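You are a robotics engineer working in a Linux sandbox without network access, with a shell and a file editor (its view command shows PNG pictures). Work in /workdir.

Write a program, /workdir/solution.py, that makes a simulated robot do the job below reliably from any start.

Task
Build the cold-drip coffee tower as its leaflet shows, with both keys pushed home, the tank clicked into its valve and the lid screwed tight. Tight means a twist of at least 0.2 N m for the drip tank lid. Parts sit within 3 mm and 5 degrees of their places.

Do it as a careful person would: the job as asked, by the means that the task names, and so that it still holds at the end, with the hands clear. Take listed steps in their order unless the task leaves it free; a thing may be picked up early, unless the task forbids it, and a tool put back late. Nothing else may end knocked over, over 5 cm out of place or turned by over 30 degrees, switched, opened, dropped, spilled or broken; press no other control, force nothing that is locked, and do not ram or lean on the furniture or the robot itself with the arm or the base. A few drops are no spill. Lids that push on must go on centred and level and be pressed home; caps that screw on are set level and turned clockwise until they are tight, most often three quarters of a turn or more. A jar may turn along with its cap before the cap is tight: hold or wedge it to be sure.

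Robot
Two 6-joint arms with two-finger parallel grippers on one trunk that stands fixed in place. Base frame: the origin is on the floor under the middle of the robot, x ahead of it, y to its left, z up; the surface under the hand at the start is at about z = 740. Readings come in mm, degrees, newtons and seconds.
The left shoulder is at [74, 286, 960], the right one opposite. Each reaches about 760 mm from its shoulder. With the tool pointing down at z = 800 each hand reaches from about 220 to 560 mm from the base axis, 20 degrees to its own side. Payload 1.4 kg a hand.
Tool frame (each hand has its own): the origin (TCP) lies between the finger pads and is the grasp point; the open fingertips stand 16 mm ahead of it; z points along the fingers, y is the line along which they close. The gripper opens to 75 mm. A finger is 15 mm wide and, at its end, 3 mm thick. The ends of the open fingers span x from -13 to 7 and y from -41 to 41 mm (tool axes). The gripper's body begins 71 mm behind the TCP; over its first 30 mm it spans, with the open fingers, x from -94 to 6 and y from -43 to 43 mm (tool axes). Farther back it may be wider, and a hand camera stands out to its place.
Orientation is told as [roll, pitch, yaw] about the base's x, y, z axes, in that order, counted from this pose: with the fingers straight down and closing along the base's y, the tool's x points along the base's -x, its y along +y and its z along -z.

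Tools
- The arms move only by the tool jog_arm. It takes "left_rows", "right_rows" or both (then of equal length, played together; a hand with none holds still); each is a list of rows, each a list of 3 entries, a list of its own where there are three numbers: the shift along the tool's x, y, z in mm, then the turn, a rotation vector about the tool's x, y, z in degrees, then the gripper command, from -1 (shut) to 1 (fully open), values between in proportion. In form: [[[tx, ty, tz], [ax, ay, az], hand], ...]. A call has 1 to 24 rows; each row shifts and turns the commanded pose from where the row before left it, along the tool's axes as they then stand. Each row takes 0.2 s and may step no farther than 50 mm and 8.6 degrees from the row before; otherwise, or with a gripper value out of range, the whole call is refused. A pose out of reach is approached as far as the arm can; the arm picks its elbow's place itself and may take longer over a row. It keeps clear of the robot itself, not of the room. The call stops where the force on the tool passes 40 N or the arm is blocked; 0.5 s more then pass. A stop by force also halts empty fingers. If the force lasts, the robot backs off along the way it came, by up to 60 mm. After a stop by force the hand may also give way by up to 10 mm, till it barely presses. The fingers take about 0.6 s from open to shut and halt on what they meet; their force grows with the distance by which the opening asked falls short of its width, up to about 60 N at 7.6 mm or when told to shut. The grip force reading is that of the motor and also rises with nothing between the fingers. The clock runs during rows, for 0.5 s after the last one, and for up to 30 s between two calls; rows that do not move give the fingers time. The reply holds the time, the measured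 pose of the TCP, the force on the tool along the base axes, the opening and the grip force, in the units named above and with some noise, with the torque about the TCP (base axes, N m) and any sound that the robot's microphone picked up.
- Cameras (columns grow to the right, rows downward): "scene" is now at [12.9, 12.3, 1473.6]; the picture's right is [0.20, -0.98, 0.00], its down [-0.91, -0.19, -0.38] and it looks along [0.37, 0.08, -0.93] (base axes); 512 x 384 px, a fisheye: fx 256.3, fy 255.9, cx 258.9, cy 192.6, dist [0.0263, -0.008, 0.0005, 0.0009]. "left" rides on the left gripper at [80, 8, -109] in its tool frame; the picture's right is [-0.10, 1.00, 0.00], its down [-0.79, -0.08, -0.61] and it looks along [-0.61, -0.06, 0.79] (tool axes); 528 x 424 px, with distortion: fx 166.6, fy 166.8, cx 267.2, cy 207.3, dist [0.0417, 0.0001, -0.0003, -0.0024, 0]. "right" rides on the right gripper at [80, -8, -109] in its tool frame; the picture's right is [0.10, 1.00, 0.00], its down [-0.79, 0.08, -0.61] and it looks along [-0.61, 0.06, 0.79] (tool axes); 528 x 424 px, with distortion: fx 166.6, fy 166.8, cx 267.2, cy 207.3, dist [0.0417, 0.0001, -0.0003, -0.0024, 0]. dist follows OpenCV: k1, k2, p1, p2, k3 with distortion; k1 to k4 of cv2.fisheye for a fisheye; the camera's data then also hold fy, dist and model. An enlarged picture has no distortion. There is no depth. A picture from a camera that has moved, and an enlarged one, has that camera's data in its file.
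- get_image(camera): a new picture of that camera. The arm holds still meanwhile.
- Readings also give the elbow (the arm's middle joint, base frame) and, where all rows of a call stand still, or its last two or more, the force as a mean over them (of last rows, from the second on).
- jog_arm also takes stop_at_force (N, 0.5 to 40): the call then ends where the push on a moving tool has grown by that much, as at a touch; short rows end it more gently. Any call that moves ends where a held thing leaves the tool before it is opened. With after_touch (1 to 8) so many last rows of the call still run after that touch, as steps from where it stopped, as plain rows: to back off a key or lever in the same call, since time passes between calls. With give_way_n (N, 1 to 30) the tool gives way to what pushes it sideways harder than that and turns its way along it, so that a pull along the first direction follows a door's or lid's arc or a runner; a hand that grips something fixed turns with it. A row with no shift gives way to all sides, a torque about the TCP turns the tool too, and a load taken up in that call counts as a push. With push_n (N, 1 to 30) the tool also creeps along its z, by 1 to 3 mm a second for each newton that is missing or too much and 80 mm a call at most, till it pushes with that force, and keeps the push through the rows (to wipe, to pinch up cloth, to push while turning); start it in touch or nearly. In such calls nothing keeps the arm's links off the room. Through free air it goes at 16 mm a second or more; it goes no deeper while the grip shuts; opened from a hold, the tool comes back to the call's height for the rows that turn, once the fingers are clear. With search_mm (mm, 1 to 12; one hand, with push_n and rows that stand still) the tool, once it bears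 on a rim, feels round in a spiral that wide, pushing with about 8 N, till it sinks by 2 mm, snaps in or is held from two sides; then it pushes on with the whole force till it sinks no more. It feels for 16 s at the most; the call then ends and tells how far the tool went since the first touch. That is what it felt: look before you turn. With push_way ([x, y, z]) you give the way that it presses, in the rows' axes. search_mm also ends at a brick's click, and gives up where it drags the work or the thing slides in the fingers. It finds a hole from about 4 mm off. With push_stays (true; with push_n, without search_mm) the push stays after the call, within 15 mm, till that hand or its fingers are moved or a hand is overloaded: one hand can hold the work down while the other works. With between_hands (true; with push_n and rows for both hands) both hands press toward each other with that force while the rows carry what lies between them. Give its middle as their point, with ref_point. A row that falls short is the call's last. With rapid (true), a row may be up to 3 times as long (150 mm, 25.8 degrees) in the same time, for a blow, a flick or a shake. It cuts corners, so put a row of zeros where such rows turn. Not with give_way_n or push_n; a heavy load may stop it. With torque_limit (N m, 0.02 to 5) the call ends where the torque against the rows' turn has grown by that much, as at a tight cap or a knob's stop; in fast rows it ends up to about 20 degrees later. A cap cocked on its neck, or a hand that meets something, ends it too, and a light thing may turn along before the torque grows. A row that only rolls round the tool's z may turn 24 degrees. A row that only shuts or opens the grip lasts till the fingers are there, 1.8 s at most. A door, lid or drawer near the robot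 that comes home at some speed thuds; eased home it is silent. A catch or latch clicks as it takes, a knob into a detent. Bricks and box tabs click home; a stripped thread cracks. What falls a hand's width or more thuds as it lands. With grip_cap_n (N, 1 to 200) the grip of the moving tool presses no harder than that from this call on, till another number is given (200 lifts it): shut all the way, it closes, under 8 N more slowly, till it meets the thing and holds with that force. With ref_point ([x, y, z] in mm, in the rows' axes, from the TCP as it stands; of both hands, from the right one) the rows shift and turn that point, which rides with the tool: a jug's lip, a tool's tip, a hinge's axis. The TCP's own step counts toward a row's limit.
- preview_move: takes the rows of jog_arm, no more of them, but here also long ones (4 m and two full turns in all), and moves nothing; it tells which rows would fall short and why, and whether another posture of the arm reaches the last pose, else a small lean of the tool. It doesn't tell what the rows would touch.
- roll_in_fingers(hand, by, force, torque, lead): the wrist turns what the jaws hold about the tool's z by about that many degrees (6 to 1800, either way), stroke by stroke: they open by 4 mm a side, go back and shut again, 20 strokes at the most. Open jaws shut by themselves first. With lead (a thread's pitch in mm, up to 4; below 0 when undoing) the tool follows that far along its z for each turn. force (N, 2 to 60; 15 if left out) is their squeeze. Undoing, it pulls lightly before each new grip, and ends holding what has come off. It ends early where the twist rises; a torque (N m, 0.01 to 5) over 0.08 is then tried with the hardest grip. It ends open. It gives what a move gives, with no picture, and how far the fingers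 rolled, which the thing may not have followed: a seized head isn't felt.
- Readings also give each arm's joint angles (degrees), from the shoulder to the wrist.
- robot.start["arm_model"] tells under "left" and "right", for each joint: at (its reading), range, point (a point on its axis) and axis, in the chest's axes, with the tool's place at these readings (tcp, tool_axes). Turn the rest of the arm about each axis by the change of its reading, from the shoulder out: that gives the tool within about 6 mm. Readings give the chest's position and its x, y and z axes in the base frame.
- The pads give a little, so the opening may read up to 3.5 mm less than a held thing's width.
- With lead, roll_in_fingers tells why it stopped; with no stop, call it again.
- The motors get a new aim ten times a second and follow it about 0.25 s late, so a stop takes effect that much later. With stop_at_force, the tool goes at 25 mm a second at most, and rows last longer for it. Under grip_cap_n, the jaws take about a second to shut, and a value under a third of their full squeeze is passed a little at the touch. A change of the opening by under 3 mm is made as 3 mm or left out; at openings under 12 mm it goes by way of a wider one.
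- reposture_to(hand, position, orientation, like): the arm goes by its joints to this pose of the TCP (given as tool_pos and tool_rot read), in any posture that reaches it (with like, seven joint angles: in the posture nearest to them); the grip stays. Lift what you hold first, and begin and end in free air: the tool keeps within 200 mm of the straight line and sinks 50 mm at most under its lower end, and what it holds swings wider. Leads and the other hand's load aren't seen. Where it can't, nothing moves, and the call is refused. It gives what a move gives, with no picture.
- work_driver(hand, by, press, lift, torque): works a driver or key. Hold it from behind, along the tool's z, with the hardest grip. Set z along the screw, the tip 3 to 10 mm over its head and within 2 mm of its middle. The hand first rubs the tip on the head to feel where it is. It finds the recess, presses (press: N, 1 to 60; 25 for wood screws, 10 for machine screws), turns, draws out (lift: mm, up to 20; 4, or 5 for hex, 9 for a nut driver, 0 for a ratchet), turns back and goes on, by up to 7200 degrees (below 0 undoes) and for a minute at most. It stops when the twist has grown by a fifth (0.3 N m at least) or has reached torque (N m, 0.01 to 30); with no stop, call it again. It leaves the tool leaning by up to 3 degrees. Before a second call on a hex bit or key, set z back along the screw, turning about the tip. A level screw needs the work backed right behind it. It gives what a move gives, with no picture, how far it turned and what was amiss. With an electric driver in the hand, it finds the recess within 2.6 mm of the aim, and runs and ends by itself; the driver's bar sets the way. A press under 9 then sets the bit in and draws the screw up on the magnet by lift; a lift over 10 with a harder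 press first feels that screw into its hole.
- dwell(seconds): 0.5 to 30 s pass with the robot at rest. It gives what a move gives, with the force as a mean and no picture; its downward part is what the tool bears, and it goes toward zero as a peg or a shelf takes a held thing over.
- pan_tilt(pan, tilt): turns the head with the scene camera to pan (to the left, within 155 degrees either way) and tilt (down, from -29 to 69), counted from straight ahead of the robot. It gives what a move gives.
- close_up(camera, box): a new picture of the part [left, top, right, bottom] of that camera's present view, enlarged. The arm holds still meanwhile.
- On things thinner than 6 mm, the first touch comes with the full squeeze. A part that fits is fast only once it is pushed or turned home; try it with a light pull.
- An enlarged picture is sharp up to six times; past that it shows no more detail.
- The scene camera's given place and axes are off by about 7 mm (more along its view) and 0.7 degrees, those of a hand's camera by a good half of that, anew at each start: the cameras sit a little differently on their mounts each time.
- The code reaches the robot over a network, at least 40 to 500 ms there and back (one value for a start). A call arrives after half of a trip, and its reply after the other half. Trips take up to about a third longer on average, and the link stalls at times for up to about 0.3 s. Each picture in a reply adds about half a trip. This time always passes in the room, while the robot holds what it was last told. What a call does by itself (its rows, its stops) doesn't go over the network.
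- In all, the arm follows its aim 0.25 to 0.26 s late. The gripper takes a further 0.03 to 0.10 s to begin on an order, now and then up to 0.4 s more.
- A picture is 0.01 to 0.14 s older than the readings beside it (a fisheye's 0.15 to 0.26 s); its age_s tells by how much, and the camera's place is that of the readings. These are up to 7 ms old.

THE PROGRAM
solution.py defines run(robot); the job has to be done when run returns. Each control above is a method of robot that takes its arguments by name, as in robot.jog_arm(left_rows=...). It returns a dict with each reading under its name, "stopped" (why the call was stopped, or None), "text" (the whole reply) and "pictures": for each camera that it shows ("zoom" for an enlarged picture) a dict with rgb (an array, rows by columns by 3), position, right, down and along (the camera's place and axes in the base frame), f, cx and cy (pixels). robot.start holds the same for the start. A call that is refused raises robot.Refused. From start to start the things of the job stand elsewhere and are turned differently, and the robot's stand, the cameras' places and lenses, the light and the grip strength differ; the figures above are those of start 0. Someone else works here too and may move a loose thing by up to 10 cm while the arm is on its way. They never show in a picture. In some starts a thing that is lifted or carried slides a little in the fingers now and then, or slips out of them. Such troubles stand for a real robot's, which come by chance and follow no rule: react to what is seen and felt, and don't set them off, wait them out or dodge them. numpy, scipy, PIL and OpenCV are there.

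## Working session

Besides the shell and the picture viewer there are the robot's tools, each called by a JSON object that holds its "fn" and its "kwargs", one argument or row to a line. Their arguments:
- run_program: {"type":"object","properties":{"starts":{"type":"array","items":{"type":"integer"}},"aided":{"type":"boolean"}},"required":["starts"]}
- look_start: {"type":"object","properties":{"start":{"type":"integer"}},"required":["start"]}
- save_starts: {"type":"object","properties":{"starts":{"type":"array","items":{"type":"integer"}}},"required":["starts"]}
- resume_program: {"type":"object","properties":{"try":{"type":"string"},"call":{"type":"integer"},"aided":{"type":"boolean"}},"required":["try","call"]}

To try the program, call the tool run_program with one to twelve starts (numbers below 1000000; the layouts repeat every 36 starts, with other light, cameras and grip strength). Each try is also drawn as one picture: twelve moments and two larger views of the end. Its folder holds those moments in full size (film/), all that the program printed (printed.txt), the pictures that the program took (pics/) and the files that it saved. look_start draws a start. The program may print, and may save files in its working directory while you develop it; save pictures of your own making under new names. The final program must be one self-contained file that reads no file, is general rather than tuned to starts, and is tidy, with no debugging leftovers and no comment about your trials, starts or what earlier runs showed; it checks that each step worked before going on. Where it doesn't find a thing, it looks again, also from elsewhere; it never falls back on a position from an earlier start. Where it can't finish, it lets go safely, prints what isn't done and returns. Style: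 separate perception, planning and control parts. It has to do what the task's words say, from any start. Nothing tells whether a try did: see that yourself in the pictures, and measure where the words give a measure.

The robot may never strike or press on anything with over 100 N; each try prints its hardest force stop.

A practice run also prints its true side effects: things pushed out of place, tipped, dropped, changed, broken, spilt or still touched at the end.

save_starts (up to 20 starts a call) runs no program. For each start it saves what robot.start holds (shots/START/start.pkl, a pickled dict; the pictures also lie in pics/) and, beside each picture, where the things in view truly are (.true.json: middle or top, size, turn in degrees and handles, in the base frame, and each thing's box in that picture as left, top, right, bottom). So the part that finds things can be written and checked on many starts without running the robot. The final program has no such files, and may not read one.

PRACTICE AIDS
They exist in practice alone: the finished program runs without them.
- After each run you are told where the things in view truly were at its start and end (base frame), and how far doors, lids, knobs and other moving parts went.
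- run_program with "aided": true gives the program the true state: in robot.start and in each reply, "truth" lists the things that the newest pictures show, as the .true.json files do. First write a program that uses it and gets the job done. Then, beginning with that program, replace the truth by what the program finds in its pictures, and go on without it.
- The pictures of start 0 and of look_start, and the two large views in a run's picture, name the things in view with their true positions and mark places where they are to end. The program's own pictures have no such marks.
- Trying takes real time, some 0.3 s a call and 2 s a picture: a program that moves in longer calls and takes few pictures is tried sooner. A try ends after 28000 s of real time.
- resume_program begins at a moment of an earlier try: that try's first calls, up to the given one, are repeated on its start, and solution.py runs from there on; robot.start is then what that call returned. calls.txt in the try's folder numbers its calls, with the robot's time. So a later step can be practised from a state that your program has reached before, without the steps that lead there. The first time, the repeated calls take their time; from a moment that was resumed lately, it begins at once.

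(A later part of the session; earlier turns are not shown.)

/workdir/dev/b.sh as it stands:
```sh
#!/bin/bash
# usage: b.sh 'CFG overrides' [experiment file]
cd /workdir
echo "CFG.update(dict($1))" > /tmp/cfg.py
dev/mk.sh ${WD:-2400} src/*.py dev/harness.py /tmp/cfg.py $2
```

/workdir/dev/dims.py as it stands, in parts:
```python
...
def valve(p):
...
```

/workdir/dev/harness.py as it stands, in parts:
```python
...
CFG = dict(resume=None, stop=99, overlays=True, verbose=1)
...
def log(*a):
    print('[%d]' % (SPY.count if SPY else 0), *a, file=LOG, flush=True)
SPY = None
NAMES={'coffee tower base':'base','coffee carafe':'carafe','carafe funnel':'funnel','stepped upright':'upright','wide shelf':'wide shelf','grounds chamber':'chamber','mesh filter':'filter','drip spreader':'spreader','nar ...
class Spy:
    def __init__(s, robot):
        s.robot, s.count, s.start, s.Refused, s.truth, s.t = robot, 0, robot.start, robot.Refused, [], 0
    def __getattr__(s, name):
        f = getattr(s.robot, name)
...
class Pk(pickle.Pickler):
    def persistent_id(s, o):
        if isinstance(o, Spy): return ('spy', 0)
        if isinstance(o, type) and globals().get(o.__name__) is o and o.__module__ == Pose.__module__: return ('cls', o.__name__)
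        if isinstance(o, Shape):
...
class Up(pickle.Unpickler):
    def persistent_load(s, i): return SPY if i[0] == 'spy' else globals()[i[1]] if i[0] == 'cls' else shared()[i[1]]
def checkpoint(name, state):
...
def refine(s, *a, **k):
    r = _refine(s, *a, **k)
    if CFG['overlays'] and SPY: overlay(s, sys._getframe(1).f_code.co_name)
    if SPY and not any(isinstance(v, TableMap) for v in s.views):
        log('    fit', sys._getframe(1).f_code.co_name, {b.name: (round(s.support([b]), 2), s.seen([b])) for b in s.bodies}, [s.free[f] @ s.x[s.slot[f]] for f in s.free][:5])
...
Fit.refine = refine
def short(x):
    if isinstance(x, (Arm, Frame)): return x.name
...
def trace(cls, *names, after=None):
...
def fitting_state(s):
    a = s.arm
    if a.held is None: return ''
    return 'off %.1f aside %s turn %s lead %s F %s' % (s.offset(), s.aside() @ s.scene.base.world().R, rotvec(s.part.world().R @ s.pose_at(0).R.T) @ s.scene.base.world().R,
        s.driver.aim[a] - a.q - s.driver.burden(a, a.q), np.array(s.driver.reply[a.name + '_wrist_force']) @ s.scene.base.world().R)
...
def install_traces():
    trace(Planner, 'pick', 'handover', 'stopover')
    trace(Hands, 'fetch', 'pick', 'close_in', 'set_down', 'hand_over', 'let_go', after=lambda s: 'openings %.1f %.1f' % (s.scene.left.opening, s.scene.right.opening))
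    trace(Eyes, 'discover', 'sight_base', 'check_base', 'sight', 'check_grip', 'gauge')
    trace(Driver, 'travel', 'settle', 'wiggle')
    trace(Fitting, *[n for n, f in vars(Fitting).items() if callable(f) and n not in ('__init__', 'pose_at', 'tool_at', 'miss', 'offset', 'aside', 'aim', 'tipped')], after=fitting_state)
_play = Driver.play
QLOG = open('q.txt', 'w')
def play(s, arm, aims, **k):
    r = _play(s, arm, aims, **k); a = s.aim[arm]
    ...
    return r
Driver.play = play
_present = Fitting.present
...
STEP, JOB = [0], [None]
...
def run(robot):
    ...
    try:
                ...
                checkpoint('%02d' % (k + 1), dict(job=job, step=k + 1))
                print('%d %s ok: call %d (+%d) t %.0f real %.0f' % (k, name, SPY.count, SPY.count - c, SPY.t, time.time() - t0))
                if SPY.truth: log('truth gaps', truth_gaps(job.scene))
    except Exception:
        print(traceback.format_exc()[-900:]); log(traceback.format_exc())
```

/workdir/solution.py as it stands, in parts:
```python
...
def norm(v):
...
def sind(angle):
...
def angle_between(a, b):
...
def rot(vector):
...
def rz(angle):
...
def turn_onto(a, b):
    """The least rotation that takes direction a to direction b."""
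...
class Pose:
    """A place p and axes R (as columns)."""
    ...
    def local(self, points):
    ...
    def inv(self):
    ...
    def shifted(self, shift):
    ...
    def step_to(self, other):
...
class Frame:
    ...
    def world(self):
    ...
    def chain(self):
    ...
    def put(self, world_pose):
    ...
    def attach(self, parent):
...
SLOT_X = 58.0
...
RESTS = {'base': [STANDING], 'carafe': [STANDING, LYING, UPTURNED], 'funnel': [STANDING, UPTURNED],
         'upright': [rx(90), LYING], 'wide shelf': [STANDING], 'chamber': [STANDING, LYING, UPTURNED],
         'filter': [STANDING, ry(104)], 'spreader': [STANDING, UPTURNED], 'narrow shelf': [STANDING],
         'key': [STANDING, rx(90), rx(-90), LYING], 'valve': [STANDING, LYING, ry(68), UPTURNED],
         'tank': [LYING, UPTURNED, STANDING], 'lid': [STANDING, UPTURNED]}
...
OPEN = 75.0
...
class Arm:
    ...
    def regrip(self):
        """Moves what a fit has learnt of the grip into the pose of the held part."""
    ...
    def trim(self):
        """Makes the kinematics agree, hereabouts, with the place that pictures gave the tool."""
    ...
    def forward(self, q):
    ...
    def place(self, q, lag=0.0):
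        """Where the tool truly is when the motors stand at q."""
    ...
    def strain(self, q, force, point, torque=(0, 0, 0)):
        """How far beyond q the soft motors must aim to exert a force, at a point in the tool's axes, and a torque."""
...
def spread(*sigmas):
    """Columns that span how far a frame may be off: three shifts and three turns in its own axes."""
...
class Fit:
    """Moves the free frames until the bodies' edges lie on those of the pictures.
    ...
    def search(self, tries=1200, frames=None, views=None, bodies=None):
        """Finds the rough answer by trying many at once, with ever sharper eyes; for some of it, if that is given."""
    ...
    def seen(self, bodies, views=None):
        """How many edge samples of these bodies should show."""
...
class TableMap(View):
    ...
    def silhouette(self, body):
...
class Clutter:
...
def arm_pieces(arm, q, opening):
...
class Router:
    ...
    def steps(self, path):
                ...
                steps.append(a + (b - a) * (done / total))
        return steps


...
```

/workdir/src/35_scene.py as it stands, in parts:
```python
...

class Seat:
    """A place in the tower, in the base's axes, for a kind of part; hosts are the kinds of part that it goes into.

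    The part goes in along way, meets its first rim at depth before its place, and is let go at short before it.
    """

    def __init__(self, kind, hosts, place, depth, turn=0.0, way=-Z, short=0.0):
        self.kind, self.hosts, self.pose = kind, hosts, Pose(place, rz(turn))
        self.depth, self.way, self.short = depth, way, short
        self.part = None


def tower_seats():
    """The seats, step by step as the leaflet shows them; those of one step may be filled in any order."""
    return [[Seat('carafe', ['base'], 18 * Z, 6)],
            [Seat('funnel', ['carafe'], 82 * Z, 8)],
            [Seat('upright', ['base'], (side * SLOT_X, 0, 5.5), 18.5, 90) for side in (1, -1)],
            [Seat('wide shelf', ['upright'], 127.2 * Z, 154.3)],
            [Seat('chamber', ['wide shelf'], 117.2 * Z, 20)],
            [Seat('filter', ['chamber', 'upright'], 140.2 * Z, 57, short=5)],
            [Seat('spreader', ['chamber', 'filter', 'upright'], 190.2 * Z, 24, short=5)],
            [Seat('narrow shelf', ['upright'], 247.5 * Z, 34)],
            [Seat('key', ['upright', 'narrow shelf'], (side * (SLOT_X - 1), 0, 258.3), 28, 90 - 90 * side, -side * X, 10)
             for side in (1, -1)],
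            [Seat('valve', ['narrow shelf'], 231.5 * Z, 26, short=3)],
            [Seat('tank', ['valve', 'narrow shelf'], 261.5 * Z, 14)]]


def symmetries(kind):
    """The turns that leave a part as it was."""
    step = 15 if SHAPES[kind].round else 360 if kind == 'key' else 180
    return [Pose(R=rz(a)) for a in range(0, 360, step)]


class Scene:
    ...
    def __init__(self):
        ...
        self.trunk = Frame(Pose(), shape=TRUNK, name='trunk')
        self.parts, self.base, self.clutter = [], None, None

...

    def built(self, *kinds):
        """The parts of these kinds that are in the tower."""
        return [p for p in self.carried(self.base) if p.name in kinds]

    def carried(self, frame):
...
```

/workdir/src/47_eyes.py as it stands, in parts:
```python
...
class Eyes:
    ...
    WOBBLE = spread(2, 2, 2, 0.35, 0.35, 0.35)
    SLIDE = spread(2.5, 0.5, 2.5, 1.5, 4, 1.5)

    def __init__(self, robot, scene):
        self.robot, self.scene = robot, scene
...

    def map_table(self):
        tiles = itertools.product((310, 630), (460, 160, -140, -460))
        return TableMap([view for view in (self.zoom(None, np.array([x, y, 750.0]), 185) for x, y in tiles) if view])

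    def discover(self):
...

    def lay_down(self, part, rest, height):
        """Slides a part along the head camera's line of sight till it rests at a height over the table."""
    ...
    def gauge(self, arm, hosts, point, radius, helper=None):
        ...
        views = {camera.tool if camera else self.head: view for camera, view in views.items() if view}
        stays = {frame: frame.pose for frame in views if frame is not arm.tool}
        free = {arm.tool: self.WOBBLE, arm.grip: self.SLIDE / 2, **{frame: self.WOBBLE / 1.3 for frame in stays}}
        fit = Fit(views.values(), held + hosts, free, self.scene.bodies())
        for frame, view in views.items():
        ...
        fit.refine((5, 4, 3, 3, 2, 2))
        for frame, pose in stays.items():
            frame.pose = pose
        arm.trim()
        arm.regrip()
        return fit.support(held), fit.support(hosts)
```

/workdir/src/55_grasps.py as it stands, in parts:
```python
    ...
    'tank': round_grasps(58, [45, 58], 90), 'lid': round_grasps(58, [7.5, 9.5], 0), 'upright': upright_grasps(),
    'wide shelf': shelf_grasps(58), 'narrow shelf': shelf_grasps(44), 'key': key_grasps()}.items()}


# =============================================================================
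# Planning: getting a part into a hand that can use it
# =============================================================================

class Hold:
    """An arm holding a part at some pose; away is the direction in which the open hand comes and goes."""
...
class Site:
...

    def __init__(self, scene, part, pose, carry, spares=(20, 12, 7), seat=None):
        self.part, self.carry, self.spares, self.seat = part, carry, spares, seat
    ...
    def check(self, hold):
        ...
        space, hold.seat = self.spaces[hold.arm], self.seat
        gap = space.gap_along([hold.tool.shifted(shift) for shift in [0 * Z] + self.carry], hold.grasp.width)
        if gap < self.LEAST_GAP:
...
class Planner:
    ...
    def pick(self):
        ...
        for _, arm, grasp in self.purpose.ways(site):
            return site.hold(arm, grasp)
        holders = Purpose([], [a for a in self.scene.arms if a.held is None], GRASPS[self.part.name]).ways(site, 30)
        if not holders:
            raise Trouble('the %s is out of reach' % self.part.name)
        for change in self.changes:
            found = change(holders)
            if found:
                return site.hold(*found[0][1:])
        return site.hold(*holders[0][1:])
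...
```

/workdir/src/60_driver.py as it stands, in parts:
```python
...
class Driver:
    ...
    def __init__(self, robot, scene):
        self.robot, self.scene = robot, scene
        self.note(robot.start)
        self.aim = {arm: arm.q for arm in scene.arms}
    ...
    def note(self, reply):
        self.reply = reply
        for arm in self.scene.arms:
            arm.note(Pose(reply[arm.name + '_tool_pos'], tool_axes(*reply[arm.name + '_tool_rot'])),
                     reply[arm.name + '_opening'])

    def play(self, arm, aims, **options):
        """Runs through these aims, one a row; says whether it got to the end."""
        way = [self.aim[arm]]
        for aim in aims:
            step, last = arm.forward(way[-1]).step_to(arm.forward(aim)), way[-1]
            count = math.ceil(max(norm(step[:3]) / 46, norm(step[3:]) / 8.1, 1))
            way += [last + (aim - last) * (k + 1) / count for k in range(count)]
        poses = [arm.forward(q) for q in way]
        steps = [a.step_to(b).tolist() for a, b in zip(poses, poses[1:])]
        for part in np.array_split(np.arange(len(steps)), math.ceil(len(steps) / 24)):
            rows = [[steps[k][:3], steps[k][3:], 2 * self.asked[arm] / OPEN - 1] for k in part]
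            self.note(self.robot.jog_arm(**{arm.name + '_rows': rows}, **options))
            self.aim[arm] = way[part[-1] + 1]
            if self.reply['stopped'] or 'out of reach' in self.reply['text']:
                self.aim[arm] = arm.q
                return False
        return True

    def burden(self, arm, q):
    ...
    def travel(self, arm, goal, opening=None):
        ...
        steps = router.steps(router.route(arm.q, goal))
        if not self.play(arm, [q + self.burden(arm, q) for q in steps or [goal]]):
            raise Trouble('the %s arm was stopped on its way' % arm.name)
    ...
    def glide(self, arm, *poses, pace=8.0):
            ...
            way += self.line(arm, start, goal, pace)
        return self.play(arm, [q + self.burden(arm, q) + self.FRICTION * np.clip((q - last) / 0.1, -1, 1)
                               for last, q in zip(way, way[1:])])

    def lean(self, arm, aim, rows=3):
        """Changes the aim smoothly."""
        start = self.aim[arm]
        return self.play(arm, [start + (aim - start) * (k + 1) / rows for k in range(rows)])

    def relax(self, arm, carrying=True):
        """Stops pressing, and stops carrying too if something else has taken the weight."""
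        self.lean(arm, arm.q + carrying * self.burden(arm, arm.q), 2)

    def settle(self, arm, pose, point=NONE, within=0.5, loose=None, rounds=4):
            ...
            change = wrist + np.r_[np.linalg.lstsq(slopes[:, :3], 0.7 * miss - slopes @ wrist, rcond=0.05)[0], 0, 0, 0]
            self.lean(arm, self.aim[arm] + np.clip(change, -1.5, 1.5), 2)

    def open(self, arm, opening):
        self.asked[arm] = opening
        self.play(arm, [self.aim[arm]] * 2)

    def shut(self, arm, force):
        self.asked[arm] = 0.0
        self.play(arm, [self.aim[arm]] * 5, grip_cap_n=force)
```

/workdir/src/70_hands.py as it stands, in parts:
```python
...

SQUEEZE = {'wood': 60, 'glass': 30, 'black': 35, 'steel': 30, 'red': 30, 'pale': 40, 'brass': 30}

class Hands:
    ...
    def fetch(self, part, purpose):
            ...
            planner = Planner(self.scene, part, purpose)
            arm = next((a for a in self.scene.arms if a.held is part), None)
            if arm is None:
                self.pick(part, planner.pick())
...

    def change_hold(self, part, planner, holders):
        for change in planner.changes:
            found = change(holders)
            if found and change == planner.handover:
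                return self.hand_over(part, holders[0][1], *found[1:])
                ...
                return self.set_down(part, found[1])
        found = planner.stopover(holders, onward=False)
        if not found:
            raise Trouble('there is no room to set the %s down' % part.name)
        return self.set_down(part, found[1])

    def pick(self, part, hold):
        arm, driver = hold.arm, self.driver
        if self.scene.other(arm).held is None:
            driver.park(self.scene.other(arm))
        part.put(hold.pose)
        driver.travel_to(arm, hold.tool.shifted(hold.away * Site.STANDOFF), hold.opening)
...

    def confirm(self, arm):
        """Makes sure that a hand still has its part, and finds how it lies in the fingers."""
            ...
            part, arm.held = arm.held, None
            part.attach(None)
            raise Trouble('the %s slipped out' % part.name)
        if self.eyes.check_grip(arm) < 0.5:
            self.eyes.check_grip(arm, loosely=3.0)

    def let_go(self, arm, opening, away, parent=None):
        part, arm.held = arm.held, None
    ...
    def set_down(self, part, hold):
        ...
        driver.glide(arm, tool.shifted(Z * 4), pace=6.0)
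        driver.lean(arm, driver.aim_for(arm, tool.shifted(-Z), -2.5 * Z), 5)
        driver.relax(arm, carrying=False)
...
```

View /workdir/runs/019_start0/film.png

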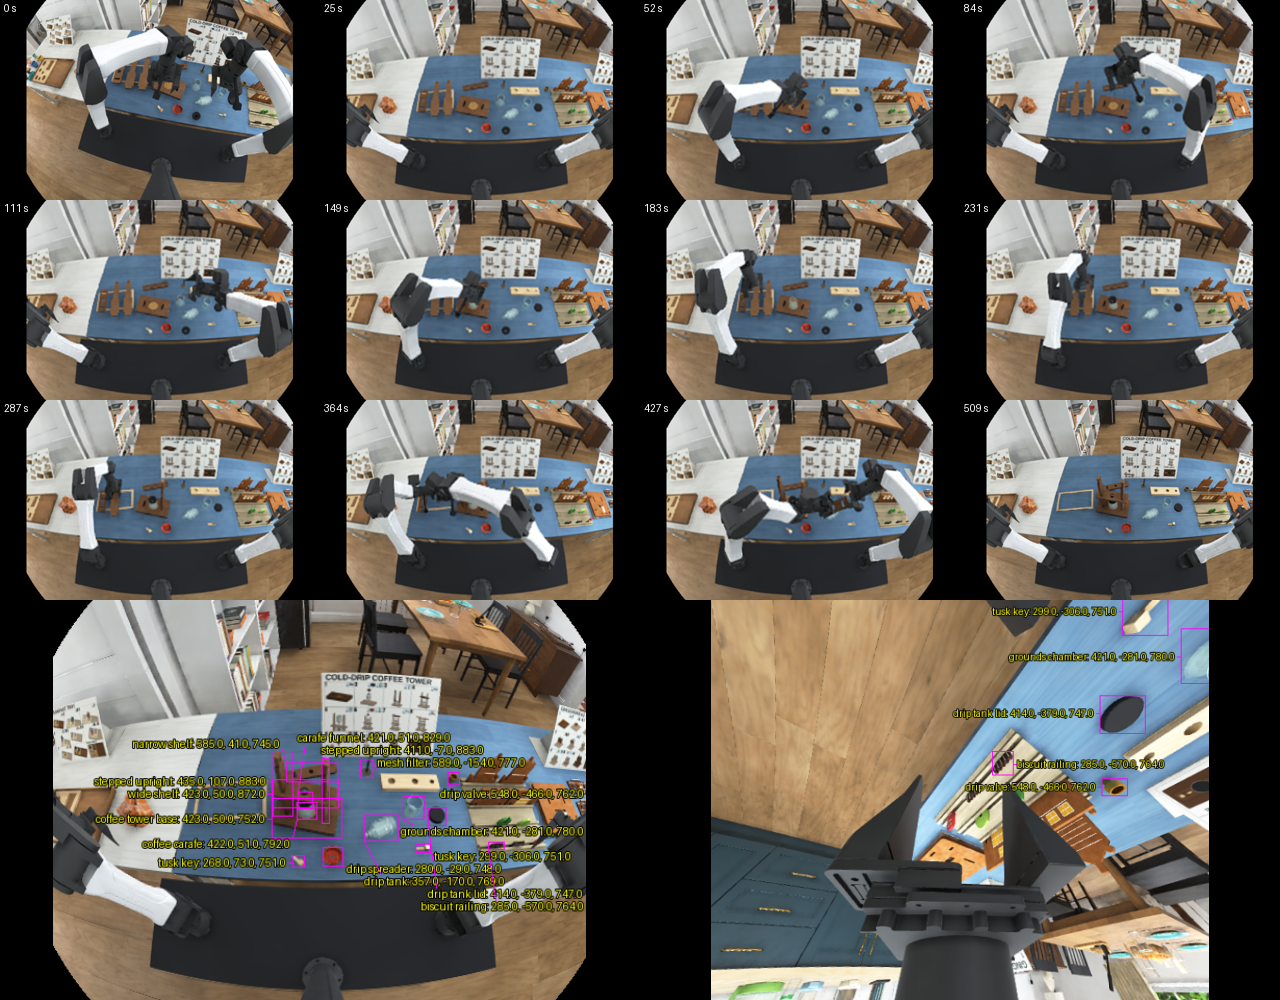

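```bash
cd /workdir && python3 - <<'E'
def sub(p,*pairs):
    s=open(p).read()
    for a,b in pairs:
        assert s.count(a)==1,(p,a,s.count(a))
        s=s.replace(a,b)
    open(p,'w').write(s)

s=open('src/35_scene.py').read()
a=s.index('class Seat:');b=s.index('def symmetries')
s=s[:a]+'''class Seat:
    """A place in the tower, in the base's axes, for a kind of part; hosts are the kinds of part that it goes into.

    The part goes in along way, passes rims at so many mm before its place, and is let go at short before it.
    """

    def __init__(self, kind, hosts, place, rims, turn=0.0, way=-Z, short=0.0):
        self.kind, self.hosts, self.pose = kind, hosts, Pose(place, rz(turn))
        self.rims, self.depth, self.way, self.short = rims, rims[0], way, short
        self.part = None


def tower_seats():
    """The seats, step by step as the leaflet shows them; those of one step may be filled in any order."""
    return [[Seat('carafe', ['base'], 16 * Z, [8])],
            [Seat('funnel', ['carafe'], 80 * Z, [8])],
            [Seat('upright', ['base'], (side * SLOT_X, 0, 5.5), [18.5], 90) for side in (1, -1)],
            [Seat('wide shelf', ['upright'], 127.2 * Z, [154.3, 120.3])],
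            [Seat('chamber', ['wide shelf'], 117.2 * Z, [20])],
            [Seat('filter', ['chamber', 'upright'], 140.2 * Z, [57], short=5)],
            [Seat('spreader', ['chamber', 'filter', 'upright'], 190.2 * Z, [24], short=4)],
            [Seat('narrow shelf', ['upright'], 247.5 * Z, [34])],
            [Seat('key', ['upright', 'narrow shelf'], (side * (SLOT_X - 1), 0, 258.3), [28], 90 - 90 * side, -side * X, 10)
             for side in (1, -1)],
            [Seat('valve', ['narrow shelf'], 231.5 * Z, [26], short=3)],
            [Seat('tank', ['valve', 'narrow shelf'], 261.5 * Z, [14])]]


def lid_seat():
    """The lid's place in the tank's axes, where it lies before it is turned."""
    return Seat('lid', ['tank'], 87 * Z, [9])


'''+s[b:]
s=s.replace('''    def built(self, *kinds):
        """The parts of these kinds that are in the tower."""
        return [p for p in self.carried(self.base) if p.name in kinds]
''','''    def holder(self, frame):
        """The arm that carries a frame, or None."""
        return next((arm for arm in self.arms if arm.tool in frame.chain()), None)
''')
open('src/35_scene.py','w').write(s)

sub('src/60_driver.py',
('''    def play(self, arm, aims, **options):
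        """Runs through these aims, one a row; says whether it got to the end."""
        way = [self.aim[arm]]
        for aim in aims:
            step, last = arm.forward(way[-1]).step_to(arm.forward(aim)), way[-1]
            count = math.ceil(max(norm(step[:3]) / 46, norm(step[3:]) / 8.1, 1))
            way += [last + (aim - last) * (k + 1) / count for k in range(count)]
        poses = [arm.forward(q) for q in way]
        steps = [a.step_to(b).tolist() for a, b in zip(poses, poses[1:])]
        for part in np.array_split(np.arange(len(steps)), math.ceil(len(steps) / 24)):
            rows = [[steps[k][:3], steps[k][3:], 2 * self.asked[arm] / OPEN - 1] for k in part]
            self.note(self.robot.jog_arm(**{arm.name + '_rows': rows}, **options))
            self.aim[arm] = way[part[-1] + 1]
            if self.reply['stopped'] or 'out of reach' in self.reply['text']:
                self.aim[arm] = arm.q
                return False
        return True
''','''    def play(self, aims, **options):
        """Runs each arm through its list of aims, one a row; says whether they got to the end."""
        arms = list(aims)

        def steps(before, after):
            return [arm.forward(a).step_to(arm.forward(b)) for arm, a, b in zip(arms, before, after)]

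        way = [np.array([self.aim[arm] for arm in arms])]
        for aim in np.stack([aims[arm] for arm in arms], axis=1):
            last = way[-1]
            count = math.ceil(max(max(norm(s[:3]) / 46, norm(s[3:]) / 8.1, 1) for s in steps(last, aim)))
            way += [last + (aim - last) * (k + 1) / count for k in range(count)]
        for part in np.array_split(np.arange(1, len(way)), math.ceil((len(way) - 1) / 24)):
            rows = {arm.name + '_rows': [[s[:3].tolist(), s[3:].tolist(), 2 * self.asked[arm] / OPEN - 1] for s in own]
                    for arm, own in zip(arms, zip(*[steps(way[k - 1], way[k]) for k in part]))}
            self.note(self.robot.jog_arm(**rows, **options))
            stopped = self.reply['stopped'] or 'out of reach' in self.reply['text']
            self.aim.update(zip(arms, [arm.q for arm in arms] if stopped else way[part[-1]]))
            if stopped:
                return False
        return True
'''),
("self.play(arm, [q + self.burden(arm, q) for q in steps or [goal]])","self.play({arm: [q + self.burden(arm, q) for q in steps or [goal]]})"),
('''        return self.play(arm, [q + self.burden(arm, q) + self.FRICTION * np.clip((q - last) / 0.1, -1, 1)
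                               for last, q in zip(way, way[1:])])
''','''        return self.play({arm: [q + self.burden(arm, q) + self.FRICTION * np.clip((q - last) / 0.1, -1, 1)
                                for last, q in zip(way, way[1:])]})
'''),
('''    def lean(self, arm, aim, rows=3):
        """Changes the aim smoothly."""
        start = self.aim[arm]
        return self.play(arm, [start + (aim - start) * (k + 1) / rows for k in range(rows)])

    def relax(self, arm, carrying=True):
        """Stops pressing, and stops carrying too if something else has taken the weight."""
        self.lean(arm, arm.q + carrying * self.burden(arm, arm.q), 2)
''','''    def lean(self, aims, rows=3, **options):
        """Changes the aims of these arms smoothly."""
        return self.play({arm: np.linspace(self.aim[arm], aim, rows + 1)[1:] for arm, aim in aims.items()}, **options)

    def relax(self, *arms, carrying=True):
        """Stops pressing, and stops carrying too if something else has taken the weight."""
        self.lean({arm: arm.q + carrying * self.burden(arm, arm.q) for arm in arms}, 2)
'''),
("self.lean(arm, self.aim[arm] + np.clip(change, -1.5, 1.5), 2)","self.lean({arm: self.aim[arm] + np.clip(change, -1.5, 1.5)}, 2)"),
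("self.play(arm, [self.aim[arm]] * 2)","self.play({arm: [self.aim[arm]] * 2})"),
('''self.play(arm, [self.aim[arm]] * 5, grip_cap_n=force)
''','''self.play({arm: [self.aim[arm]] * 5}, grip_cap_n=force)

    def roll(self, arm, angle, **options):
        """Lets the wrist turn what the fingers hold, stroke by stroke; they end open."""
        self.note(self.robot.roll_in_fingers(hand=arm.name, by=angle, **options))
        self.aim[arm], self.asked[arm] = arm.q, min(OPEN, arm.opening)
'''),
("        self.reply = reply\n","        self.reply = reply\n        self.clicks += 'click' in reply['text']\n"),
("        self.robot, self.scene = robot, scene\n","        self.robot, self.scene, self.clicks = robot, scene, 0\n"))

sub('src/70_hands.py',("driver.lean(arm, driver.aim_for(arm, tool.shifted(-Z), -2.5 * Z), 5)","driver.lean({arm: driver.aim_for(arm, tool.shifted(-Z), -2.5 * Z)}, 5)"),
('''    def change_hold(''','''    def bring_near(self, part, purpose):
        """Moves a part across the table till a hand can take it straight from there for its purpose."""
        for _ in range(3):
            arm = self.scene.holder(part)
            if arm is None and purpose.ways(table_site(self.scene, part, part.world())):
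                return
            self.shift(part, purpose)
        raise Trouble('the %s could not be brought within reach' % part.name)

    def shift(self, part, purpose):
        """Moves a part to a bare place before the robot, and if it can be, to one that suits its purpose."""
        planner = Planner(self.scene, part, purpose)
        if self.scene.holder(part) is None:
            planner.changes = [planner.stopover]
            self.pick(part, planner.any_pick())
        arm = self.scene.holder(part)
        holders = [(0.0, arm, self.grasp_of(arm))]
        found = planner.stopover(holders) or planner.stopover(holders, onward=False)
        if not found:
            raise Trouble('there is no room to set the %s down' % part.name)
        self.set_down(part, found[1])

    def change_hold('''),
('''    def change_hold(self, part, planner, holders):
        for change in planner.changes:
            found = change(holders)
''','''    def change_hold(self, part, planner, holders):
        for change in planner.changes:
            found = change(holders)
'''),
('''        found = planner.stopover(holders, onward=False)
        if not found:
            raise Trouble('there is no room to set the %s down' % part.name)
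        return self.set_down(part, found[1])
''','''        return self.shift(part, planner.purpose)
'''),
("            arm = next((a for a in self.scene.arms if a.held is part), None)\n","            arm = self.scene.holder(part)\n"),
('''        if self.scene.other(arm).held is None:
            driver.park(self.scene.other(arm))
''','''        driver.park(self.scene.other(arm))
'''),
("'glass': 30,","'glass': 45,"))

sub('src/55_grasps.py',
('''            return site.hold(arm, grasp)
        holders = Purpose([], [a for a in self.scene.arms if a.held is None], GRASPS[self.part.name]).ways(site, 30)
''','''            return site.hold(arm, grasp)
        return self.any_pick(site)

    def any_pick(self, site=None):
        """A hold with which to take the part off the table on its way to a better one."""
        site = site or table_site(self.scene, self.part, self.part.world())
        holders = Purpose([], [a for a in self.scene.arms if a.held is None], GRASPS[self.part.name]).ways(site, 30)
'''),
('''    'wide shelf': shelf_grasps(58), 'narrow shelf': shelf_grasps(44), 'key': key_grasps()}.items()}
''','''    'wide shelf': shelf_grasps(58), 'narrow shelf': shelf_grasps(44), 'key': key_grasps()}.items()}
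FROM_THE_SIDE = [grasp for grasp in GRASPS['tank'] if abs(grasp.pose.R[2, 2]) < 0.3]
FROM_THE_TOP = [grasp for grasp in GRASPS['lid'] if grasp.pose.R[2, 2] < -0.999]

# The open fingers astride a key's head and its upright, just over the shank, in the axes of the key when it is home.
ASTRIDE = [tip_pinch(np.array([10, -sign * 3 * sind(lean), 11]), sign * X, -Z, -lean, 46, 0, spare=8)
           for sign in (1, -1) for lean in (-15, 0, 15, 30, 42, 52, 60)]
'''),
('''    def __init__(self, scene, part, pose, carry, spares=(20, 12, 7), seat=None):''','''    def __init__(self, scene, part, pose, carry=(), spares=(20, 12, 7), seat=None):'''),
("for shift in [0 * Z] + self.carry]","for shift in [0 * Z, *self.carry]]"))

s=open('src/55_grasps.py').read()
s+='''

def shut_in(scene, steps):
    """The loose parts that no hand could take once the tower stands as high as it will when their turn comes."""
    loose, found = {part: part.pose for part in scene.loose()}, []
    waiting = list(loose)
    for seats in steps:
        parts = [part for part in waiting if part.name == seats[0].kind]
        for part in parts + [part for part in waiting if part.name == 'lid' and seats[0].kind == 'tank']:
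            if not Purpose([], scene.arms, GRASPS[part.name]).ways(table_site(scene, part, part.pose)):
                found.append(part)
        for part, seat in zip(parts, [seat for seat in seats if seat.part is None]):
            part.pose = scene.base.world() @ seat.pose
    for part, pose in loose.items():
        part.pose = pose
    return found


def screwing_place(scene, tank, grasp, sweep):
    """The angles of the arm that holds the tank, and the pose of the other hand on the lid, in the tank's axes,
    from which that hand can turn by the sweep either way."""
    meeting, options = Meeting(scene, tank, scene.holder(tank)), []
    for heading in range(0, 360, 45):
        middle = lid_seat().pose @ Pose(R=rz(heading)) @ grasp.pose
        poses = [middle @ Pose(R=rz(angle)) for angle in np.linspace(-sweep, sweep, 5)] + [backed(middle, Site.STANDOFF)]
        own = Grasp(tank.pose.inv(), 58)
        gap = meeting.hands_gap(own, poses, OPEN)
        found = gap > 4 and meeting.arrange(own, poses, OPEN, lambda pose: 4 * (1 - pose.R[2, 2]) if pose.R[2, 2] > 0.5 else math.inf)
        if found:
            options.append((found[0] + tight_cost(gap), found[1], middle))
    if not options:
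        raise Trouble('the hands cannot meet to screw the lid on')
    return min(options, key=lambda o: o[0])[1:]
'''
open('src/55_grasps.py','w').write(s)

sub('src/47_eyes.py',
('''        stays = {frame: frame.pose for frame in views if frame is not arm.tool}
        free = {arm.tool: self.WOBBLE, arm.grip: self.SLIDE / 2, **{frame: self.WOBBLE / 1.3 for frame in stays}}
''','''        free = {**{frame: self.WOBBLE / 1.3 for frame in views}, arm.tool: self.WOBBLE, arm.grip: self.SLIDE / 2}
        head = self.head.pose
'''),
('''        for frame, pose in stays.items():
            frame.pose = pose
        arm.trim()
        arm.regrip()
        return fit.support(held), fit.support(hosts)
''','''        self.head.pose = head
        for hand in self.scene.arms:
            hand.trim()
        arm.regrip()
        return fit.support(held), fit.support(hosts)

    def inspect(self, arm, part, hosts, point, radius):
        """Finds how a part that was let go lies on its hosts, and tells how well that is borne out."""
        views = {arm.tool: self.zoom(arm, point, radius), self.head: self.zoom(None, point, radius)}
        views = {frame: view for frame, view in views.items() if view}
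        bodies, head = self.scene.carried(part), self.head.pose
        fit = Fit(views.values(), bodies + hosts, {part: self.ASKEW, **dict.fromkeys(views, self.WOBBLE / 1.3)},
                  self.scene.bodies())
        for frame, view in views.items():
            fit.search(600, [frame], [view], hosts)
        fit.search(1000, [part], bodies=bodies).refine((5, 4, 3, 3, 2, 2))
        self.head.pose = head
        arm.trim()
        return fit.support(bodies)
'''),
("    SLIDE = spread(2.5, 0.5, 2.5, 1.5, 4, 1.5)\n","    SLIDE = spread(2.5, 0.5, 2.5, 1.5, 4, 1.5)\n    ASKEW = spread(2, 2, 2.5, 2, 2, 2)\n"),
('''    def lay_down(''','''    def strayed(self, views):
        """The loose parts that these pictures don't show where they were."""
        def gone(part):
            start, ground = part.pose, self.ground(part)
            fit = Fit(views, [part], {ground: spread(1.5, 1.5, 0, 0, 0, 1)}, self.scene.bodies()).refine((3, 2))
            part.parent, part.pose = None, start
            return fit.seen([part]) > 0.25 * len(part.shape.samples) and fit.support([part]) < 0.4

        return [part for part in self.scene.loose() if gone(part)]

    def all_in_place(self):
        """Whether a glance over the table shows everything where it was."""
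        views = [self.zoom(None, np.array([450.0, y, 750.0]), 290) for y in (260, -260)]
        return self.check_base() and not self.scene.lost and not self.strayed([view for view in views if view])

    def review(self):
        """Finds the parts anew that have been moved or dropped; those that it can't find stay lost."""
        scene, table_map = self.scene, self.map_table()
        scene.lost += [part for part in self.strayed([table_map]) if part not in scene.lost]
        if not self.check_base():
            scene.lost.insert(0, scene.base)
        self.look_for_lost(table_map)
        if not scene.lost:
            scene.clutter = Clutter(table_map, scene.parts + [b for arm in scene.arms for b in arm.bodies()])

    def look_for_lost(self, table_map):
        scene = self.scene
        for part in list(scene.lost):
            known = [body for body in scene.bodies() if not set(body.chain()) & set(scene.lost)]
            taken = np.any([table_map.silhouette(body) for body in known if not body.shape.glass], axis=0)
            worth, pose = table_map.find(part.name, RESTS[part.name], taken, known)
            if worth > 0.35:
                part.put(pose)
                scene.lost.remove(part)

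    def lay_down('''),
('''    def map_table(self):
        tiles = itertools.product((310, 630), (460, 160, -140, -460))
        return TableMap([view for view in (self.zoom(None, np.array([x, y, 750.0]), 185) for x, y in tiles) if view])
''','''    def map_table(self, camera=None):
        tiles = itertools.product((310, 630), (460, 160, -140, -460))
        return TableMap([view for view in (self.zoom(camera, np.array([x, y, 750.0]), 185) for x, y in tiles) if view])
'''))
sub('src/35_scene.py',("self.parts, self.base, self.clutter = [], None, None","self.parts, self.lost, self.base, self.clutter = [], [], None, None"))
sub('src/70_hands.py',("            part.attach(None)\n","            part.attach(None)\n            self.scene.lost.append(part)\n"))
E
cat > src/75_fitter.py <<'E'


# =============================================================================
# Control: putting parts into their seats
# =============================================================================

class Fitting:
    """One part on its way into its seat on a root, which is the base or the tank.

    The part's distance from its seat is called its offset.
    """

    FORCE = 2.0
    NOSE = NONE

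    def __init__(self, job, hold, root):
        self.scene, self.eyes, self.driver, self.hands = job.scene, job.eyes, job.driver, job.hands
        self.hold, self.arm, self.seat, self.part, self.root = hold, hold.arm, hold.seat, hold.arm.held, root
        self.place = (root.world().inv() @ hold.pose).shifted(self.seat.way * self.seat.short)
        self.hosts = [part for part in self.scene.carried(root) if part.name in self.seat.hosts]
        self.radius = 100 if 'shelf' in self.part.name else 55
        self.helper = None

    def way(self):
        return self.root.world().R @ self.seat.way

    def pose_at(self, offset):
        return self.root.world() @ self.place.shifted(-self.seat.way * offset)

    def tool_at(self, offset):
        return self.pose_at(offset) @ self.part.pose.inv()

    def miss(self):
        """From the part's nose to where that is in the seat."""
        return self.pose_at(0)(self.NOSE) - self.part.world()(self.NOSE)

    def offset(self):
        return float(self.way() @ self.miss())

    def aside(self):
        return self.miss() - self.way() * self.offset()

    def aims(self, pose, force):
        """The aims that keep the part at a pose while its nose presses with a force."""
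        return {self.arm: self.driver.aim_for(self.arm, pose @ self.part.pose.inv(), force, self.part.pose(self.NOSE))}

    def play(self, aims):
        self.driver.play({arm: [aim[arm] for aim in aims] for arm in aims[0]})

    def call_helper(self):
        """Brings the other hand's camera to where it sees the rim from another side."""
        other = self.scene.other(self.arm)
        if self.helper or other.held:
            return
        rim = self.pose_at(self.seat.depth + 3)(self.NOSE)
        points = rim + self.part.shape.half[:2].max() * np.array([X, -X, Y, -Y]) * 0.5
        way_out = [self.tool_at(0), self.tool_at(0).shifted(self.hold.away * Site.STANDOFF)]
        extra = [piece for q in map(self.arm.solve, way_out) if q is not None for piece in arm_pieces(self.arm, q, OPEN)]
        angles = lookout(self.scene, other, points, [self.arm.tool.pose(self.arm.lens)], extra)
        if angles is not None:
            self.driver.travel(other, angles, OPEN)
            self.helper = other

    def gauge(self, rim):
        self.hands.check_held(self.arm)
        return self.eyes.gauge(self.arm, self.hosts, self.pose_at(rim + 8)(self.NOSE), self.radius, self.helper)

    def hover(self, rim):
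        """Lines the part up just before a rim."""
        self.driver.glide(self.arm, self.tool_at(rim + 5), pace=4.0)
        self.gauge(rim)
        self.driver.settle(self.arm, self.tool_at(rim + 3), self.part.pose(self.NOSE), 0.7, self.way())

    def advance(self, offset, force):
        """Presses on toward an offset for as long as the part moves; says whether it got there."""
        for _ in range(12):
            before = self.offset()
            self.driver.lean(self.aims(self.pose_at(max(before - 2.5, offset - 1)), self.way() * force))
            self.hands.check_held(self.arm)
            if self.offset() < offset + 1 or self.offset() > before - 0.7:
                break
        return self.offset() < offset + 1

    def stir(self, size, force):
        """Presses, and meanwhile circles the nose and twists the part to and fro."""
        pose, across, aims = self.pose_at(self.offset() - 1), turn_onto(Z, self.way()), []
        for k in range(1, 17):
            swell, out = math.sin(math.pi * k / 16) ** 0.5, across @ rz(45 * k) @ X
            turned = pose.turned(rot(self.way() * swell * sind(100 * k)), pose(self.NOSE))
            aims.append(self.aims(turned.shifted(out * size * swell), (self.way() + 0.4 * out * swell) * force))
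        self.play(aims)

    def work_in(self, offset, force):
        """Presses toward an offset, and stirs where the part sticks; says whether it got there."""
        for size in (0.0, 1.5, 3.0):
            if size:
                self.stir(size, force)
            if self.advance(offset, force):
                return True
        return False

    def past(self, rim):
        """The offset at which the part has surely passed a rim."""
        return rim - min(5.5, 0.6 * rim)

    def enter(self, rim):
        for _ in range(3):
            self.hover(rim)
            if self.work_in(self.past(rim), self.FORCE):
                return
            self.driver.glide(self.arm, self.tool_at(rim + 8), pace=4.0)
            self.call_helper()
            self.gauge(rim)
        raise Trouble('the %s does not go in' % self.part.name)

    def present(self):
        self.driver.travel_to(self.arm, self.tool_at(self.seat.depth + 20))
        self.hands.confirm(self.arm)
        if self.gauge(self.seat.depth)[1] < 0.35:
            raise Trouble('the place for the %s is not as it was' % self.part.name)

    def go_home(self):
        short = self.seat.short
        if self.offset() > short + 5:
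            self.driver.glide(self.arm, self.tool_at(short + (0 if short else 2)), pace=4.0)
        if not short:
            self.advance(-3, 3.0)
        if self.offset() > short + 2.5 and not self.work_in(short + 1.5, 1.5 * self.FORCE):
            raise Trouble('the %s does not go all the way in' % self.part.name)

    def release(self):
        self.driver.relax(self.arm, carrying=bool(self.seat.short))
        self.hands.let_go(self.arm, self.hold.opening, self.hold.away, self.root)
        self.part.pose, self.seat.part = self.place, self.part

    def verify(self):
        """Looks whether the part sits rightly; if it doesn't, it counts as loose again."""
        support = self.eyes.inspect(self.arm, self.part, self.hosts, self.pose_at(8)(self.NOSE), self.radius + 10)
        tilt = angle_between(self.part.pose.R[:, 2], self.place.R[:, 2])
        if support < 0.3 or norm(self.miss()) > 4 or tilt > 6:
            self.part.attach(None)
            self.seat.part = None
            self.scene.lost += [self.part] * (support < 0.3)
            raise Trouble('the %s does not sit in its place' % self.part.name)
        self.part.pose = self.place

    def run(self):
        self.present()
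        try:
            for rim in self.seat.rims:
                self.enter(rim)
            self.go_home()
        except Trouble:
            if self.arm.held:
                self.driver.glide(self.arm, self.tool_at(self.seat.depth + 20), pace=4.0)
            raise
        self.release()
        self.verify()


class KeyFitting(Fitting):
    """A key is slid most of the way in, gently, since the tower is light; then it is squeezed home."""

    FORCE = 1.0
    NOSE = np.array([-21.0, 0.0, 4.0])

    def past(self, rim):
        return self.seat.short + 2

    def go_home(self):
        self.driver.glide(self.arm, self.tool_at(self.seat.short), pace=3.0)

    def verify(self):
        self.part.pose = self.place.shifted(-self.seat.way * self.seat.short)
        self.eyes.inspect(self.arm, self.part, self.hosts, self.pose_at(0).p, self.radius)


class TankFitting(Fitting):
    """The tank is pressed ever harder till it clicks into the valve."""

    def go_home(self):
        clicks = self.driver.clicks
        self.advance(-3, 3.0)
        for force in (7, 11, 15, 19, 24, 29):
            if self.driver.clicks > clicks:
                return
            self.driver.lean(self.aims(self.pose_at(0), self.way() * force), 4)
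        if self.driver.clicks == clicks:
            raise Trouble('the tank does not click into the valve')

    def release(self):
        self.driver.lean(self.aims(self.pose_at(0), self.way()), 5)
        super().release()


class LidFitting(Fitting):
    """The lid is set on the tank, which the other hand holds against it, and screwed tight."""

    SWEEP, TIGHT = 70.0, 0.4

    def __init__(self, job, hold, root):
        super().__init__(job, hold, root)
        self.helper = self.scene.holder(root)
        self.stance = self.helper.q

    def aims(self, pose, force):
        aim = self.stance + self.driver.burden(self.helper, self.stance)
        against = self.helper.strain(self.stance, -force, self.helper.tool.pose.local(pose.p))
        steady = self.helper.place(self.stance) @ self.helper.tool.pose.inv() @ pose
        return {**super().aims(steady, force), self.helper: aim + against}

    def go_home(self):
        self.advance(-3, 3.0)
        start = self.pose_at(self.offset() - 1)
        self.play([self.aims(start @ Pose(R=rz(-angle)), self.way() * 3) for angle in np.linspace(0, 2 * self.SWEEP, 22)])
        self.driver.relax(self.arm, self.helper)
        self.driver.roll(self.arm, 720, force=15, torque=self.TIGHT, lead=2.5)
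        log(self.driver.reply['text'])

    def release(self):
        self.hands.let_go(self.arm, OPEN, -self.way(), self.root)
        self.part.pose, self.seat.part = self.place.shifted(-2.5 * Z), self.part

    def verify(self):
        self.eyes.inspect(self.arm, self.part, self.hosts, self.pose_at(0).p, self.radius)
E
cat > src/80_job.py <<'E'


# =============================================================================
# The job
# =============================================================================

class Job:
    ATTEMPTS = 4

    def __init__(self, robot):
        self.scene = Scene()
        self.driver = Driver(robot, self.scene)
        self.eyes = Eyes(robot, self.scene)
        self.hands = Hands(self.scene, self.eyes, self.driver)
        self.seats, self.lid_seat, self.tank_arm = tower_seats(), lid_seat(), None
        self.refusal = robot.Refused

    def steps(self):
        """What is to be done, as (name, method, arguments)."""
        steps = [('finding the parts', self.survey, ()), ('calibrating the arms', self.calibrate, ())]
        for seats in self.seats:
            kind = seats[0].kind
            if kind == 'upright':
                steps.append(('fetching what the tower would shut in', self.bring_forward, ()))
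            if kind == 'tank':
                steps.append(('screwing the lid on', self.close_tank, ()))
            for _ in seats:
                steps.append(('seating the ' + kind, self.install, (seats,)))
                if kind == 'key':
                    steps.append(('pushing the key home', self.push_home, (seats,)))
        return steps

    def attempt(self, name, step, arguments):
        """Does a step, again if need be; says whether it worked."""
        for turn in range(self.ATTEMPTS):
            try:
                if turn:
                    self.recover()
                step(*arguments)
                return True
            except (Trouble, self.refusal) as trouble:
                print('%s: %s' % (name, trouble))
        return False

    def give_up(self, index):
        for arm in self.scene.arms:
            try:
                if arm.held:
                    self.hands.shift(arm.held, Purpose([], [], []))
                self.driver.park(arm)
            except (Trouble, self.refusal) as trouble:
                print('clearing up: %s' % trouble)
        print('Not done: %s.' % '; '.join(name for name, _, _ in self.steps()[index:]))

    def park(self):
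        for arm in self.scene.arms:
            self.driver.park(arm)

    def recover(self):
        """Takes stock after a mishap."""
        for arm in self.scene.arms:
            self.hands.forget_if_empty(arm)
        self.park()
        if self.scene.parts:
            self.find_again()

    def find_again(self):
        self.eyes.review()
        if self.scene.lost:
            raise Trouble('the %s is not to be seen' % self.scene.lost[0].name)

    def get_ready(self):
        """Makes sure, with the arms out of the way, that everything is where it is believed to be."""
        self.park()
        if not self.eyes.all_in_place():
            self.find_again()

    def survey(self):
        self.park()
        self.eyes.face_table()
        if not self.eyes.discover():
            raise Trouble('not all parts are to be seen')

    def calibrate(self):
        for arm in self.scene.arms:
            for angles in calibration_tour(self.scene, arm, 7) if len(self.eyes.sightings[arm]) < 5 else ():
                self.driver.travel(arm, angles)
                self.eyes.sight_base(arm)
            self.driver.park(arm)
            if len(self.eyes.sightings[arm]) < 5:
                raise Trouble('the %s hand does not see the base' % arm.name)

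    def part(self, kind):
        """The part of a kind that is next to be used."""
        held = [arm.held for arm in self.scene.arms if arm.held and arm.held.name == kind]
        return (held or self.scene.loose(kind))[-1]

    def purpose(self, part, arms=None):
        seats = [seat for seats in self.seats for seat in seats if seat.kind == part.name and seat.part is None]
        grasps = {'tank': FROM_THE_SIDE, 'lid': FROM_THE_TOP}.get(part.name, GRASPS[part.name])
        return Purpose([seat_site(self.scene, part, seat) for seat in seats], arms or self.scene.arms, grasps)

    def bring_forward(self):
        for part in [arm.held for arm in self.scene.arms if arm.held] + shut_in(self.scene, self.seats):
            self.get_ready()
            self.hands.shift(part, self.purpose(part))

    def install(self, seats):
        kind = seats[0].kind
        if self.scene.holder(self.part(kind)) is None:
            self.get_ready()
        part = self.part(kind)
        hold = self.hands.fetch(part, self.purpose(part))
        {'key': KeyFitting, 'tank': TankFitting}.get(kind, Fitting)(self, hold, self.scene.base).run()

    def push_home(self, seats):
        for seat in seats:
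            if seat.part and not seat.fast:
                self.hands.squeeze_home(seat)

    def close_tank(self):
        scene, hands, tank, lid = self.scene, self.hands, self.part('tank'), self.part('lid')
        self.get_ready()
        if scene.holder(tank) is None:
            purpose = self.purpose(tank)
            ways = purpose.ways(table_site(scene, tank, tank.world())) or purpose.ways()
            if not ways:
                raise Trouble('no hand can bring the tank to its place')
            self.tank_arm = ways[0][1]
            hands.bring_near(lid, self.purpose(lid, [scene.other(self.tank_arm)]))
        holder, guest = self.tank_arm, scene.other(self.tank_arm)
        hands.fetch(tank, self.purpose(tank, [holder]))
        hands.fetch(lid, self.purpose(lid, [guest]))
        self.driver.park(guest)
        grasp = hands.grasp_of(guest)
        angles, middle = screwing_place(scene, tank, grasp, LidFitting.SWEEP)
        self.driver.travel(holder, angles)
        hands.confirm(holder)
        hold = Hold(guest, grasp, tank.world() @ middle @ Pose(R=rz(-LidFitting.SWEEP)) @ lid.pose, 0.0)
        hold.seat = self.lid_seat
        LidFitting(self, hold, tank).run()
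        self.driver.park(guest)


def run(robot):
    job = Job(robot)
    steps = job.steps() + [('clearing the hands', job.park, ())]
    for index, step in enumerate(steps):
        if not job.attempt(*step):
            return job.give_up(index)
    print('The tower is built.')
E
python3 - <<'E'
import sys
def sub(p,*pairs):
    s=open(p).read()
    for a,b in pairs:
        assert s.count(a)==1,(p,a,s.count(a))
        s=s.replace(a,b)
    open(p,'w').write(s)
sub('/workdir/src/35_scene.py',("        self.part = None\n","        self.part, self.fast = None, False\n"))
sub('/workdir/src/80_job.py',("        return steps\n","        return steps + [('clearing the hands', self.park, ())]\n"),
("    steps = job.steps() + [('clearing the hands', job.park, ())]\n    for index, step in enumerate(steps):","    for index, step in enumerate(job.steps()):"))
s=open('/workdir/src/70_hands.py').read()
a=s.index('    def confirm(');b=s.index('    def let_go')
s=s[:a]+'''    def forget_if_empty(self, arm):
        """Notes a part as lost if the fingers that held it have shut."""
        if arm.held and arm.opening < 3:
            part, arm.held = arm.held, None
            part.attach(None)
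            self.scene.lost.append(part)
            return part
        return None

    def check_held(self, arm):
        part = self.forget_if_empty(arm)
        if part:
            raise Trouble('the %s slipped out' % part.name)

    def confirm(self, arm):
        """Makes sure that a hand still has its part, and finds how it lies in the fingers."""
        self.check_held(arm)
        if self.eyes.check_grip(arm) < 0.5:
            self.eyes.check_grip(arm, loosely=3.0)

'''+s[b:]+'''
    def squeeze_home(self, seat):
        """Shuts a hand on a key's head and its upright, so that the tower feels nothing of the push."""
        key, driver, base = seat.part, self.driver, self.scene.base
        purpose = Purpose([Site(self.scene, key, base.world() @ seat.pose)], self.scene.arms, ASTRIDE)
        ways = purpose.ways()
        if not ways:
            raise Trouble('no hand reaches the key')
        hold = purpose.hold(*ways[0][1:])
        arm, hosts = hold.arm, [part for part in self.scene.carried(base) if part.name in seat.hosts]
        driver.park(self.scene.other(arm))
        driver.travel_to(arm, hold.tool.shifted(hold.away * 40), hold.opening)
        self.eyes.inspect(arm, key, hosts, hold.pose.p, 60)
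        driver.glide(arm, hold.tool, pace=6.0)
        driver.settle(arm, hold.tool, Z * 10, within=0.8)
        driver.shut(arm, 45)
        squeezed = arm.opening
        driver.open(arm, hold.opening)
        driver.glide(arm, hold.tool.shifted(hold.away * Site.STANDOFF))
        log('squeezed', squeezed)
        if not 20 < squeezed < 26.5:
            raise Trouble('the key is not home')
        key.pose, seat.fast = seat.pose, True
'''
open('/workdir/src/70_hands.py','w').write(s)
s=open('/workdir/dev/harness.py').read()
a=s.index('def play(s, arm');b=s.index('Driver.play = play')
s=s[:a]+'''def play(s, aims, **k):
    r = _play(s, aims, **k)
    for arm in aims:
        print(SPY.count, arm.side, (arm.held.name.replace(' ', '_') if arm.held else '-'), len(aims[arm]), *['%.3f' % v for v in np.r_[s.aim[arm], arm.q, s.reply[arm.name + '_wrist_force'], s.reply[arm.name + '_torque']]], file=QLOG, flush=True)
    return r
'''+s[b:]
s=s.replace("""    trace(Fitting, *[n for n, f in vars(Fitting).items() if callable(f) and n not in ('__init__', 'pose_at', 'tool_at', 'miss', 'offset', 'aside', 'aim', 'tipped')], after=fitting_state)""",
"""    for c in [Fitting] + Fitting.__subclasses__():
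        trace(c, *[n for n, f in vars(c).items() if callable(f) and n not in ('__init__', 'pose_at', 'tool_at', 'miss', 'offset', 'aside', 'aims', 'way', 'past', 'play', 'run')], after=fitting_state)""")
s=s.replace("    if a.held is None: return ''\n","")
s=s.replace("s.scene.base.world().R","s.root.world().R")
s=s.replace("'check_grip', 'gauge')","'check_grip', 'inspect', 'strayed', 'all_in_place', 'review')")
s=s.replace("'hand_over', 'let_go',","'hand_over', 'let_go', 'shift', 'squeeze_home',")
s=s.replace("if isinstance(o, Spy): return ('spy', 0)","if isinstance(o, Spy): return ('spy', 0)\n        if o is SPY.Refused: return ('refused', 0)")
s=s.replace("return SPY if i[0] == 'spy' else","return SPY if i[0] == 'spy' else SPY.Refused if i[0] == 'refused' else")
s=s.replace("if SPY and not any(isinstance(v, TableMap) for v in s.views):","if SPY and sys._getframe(1).f_code.co_name != 'gone' and not any(isinstance(v, TableMap) for v in s.views):")
s=s.replace("if CFG['overlays'] and SPY:","if CFG['overlays'] and SPY and sys._getframe(1).f_code.co_name != 'gone':")
s=s.replace("def short(x):","""_undo = Fit.undo
def short(x):""").replace("_undo = Fit.undo\n","")
s=s.replace("SPY = None\n","SPY = None\n_print = print\ndef print(*a, **k):\n    _print(*a, **k)\n    if 'file' not in k: log('PRINT', *a)\n",1)
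s=s.replace("print('%d %s ok: call %d (+%d) t %.0f real %.0f' %","log('DONE %d %s: call %d (+%d) t %.0f real %.0f' %")
s=s.replace("    except Exception:\n","        print('end at step %d, t %.0f real %.0f' % (STEP[0], SPY.t, time.time() - t0))\n    except Exception:\n")
open('/workdir/dev/harness.py','w').write(s)
E
cd /workdir; WD=5400 dev/b.sh ''; python3 -m pyflakes solution.py 2>/dev/null | head
```

```text
built
```

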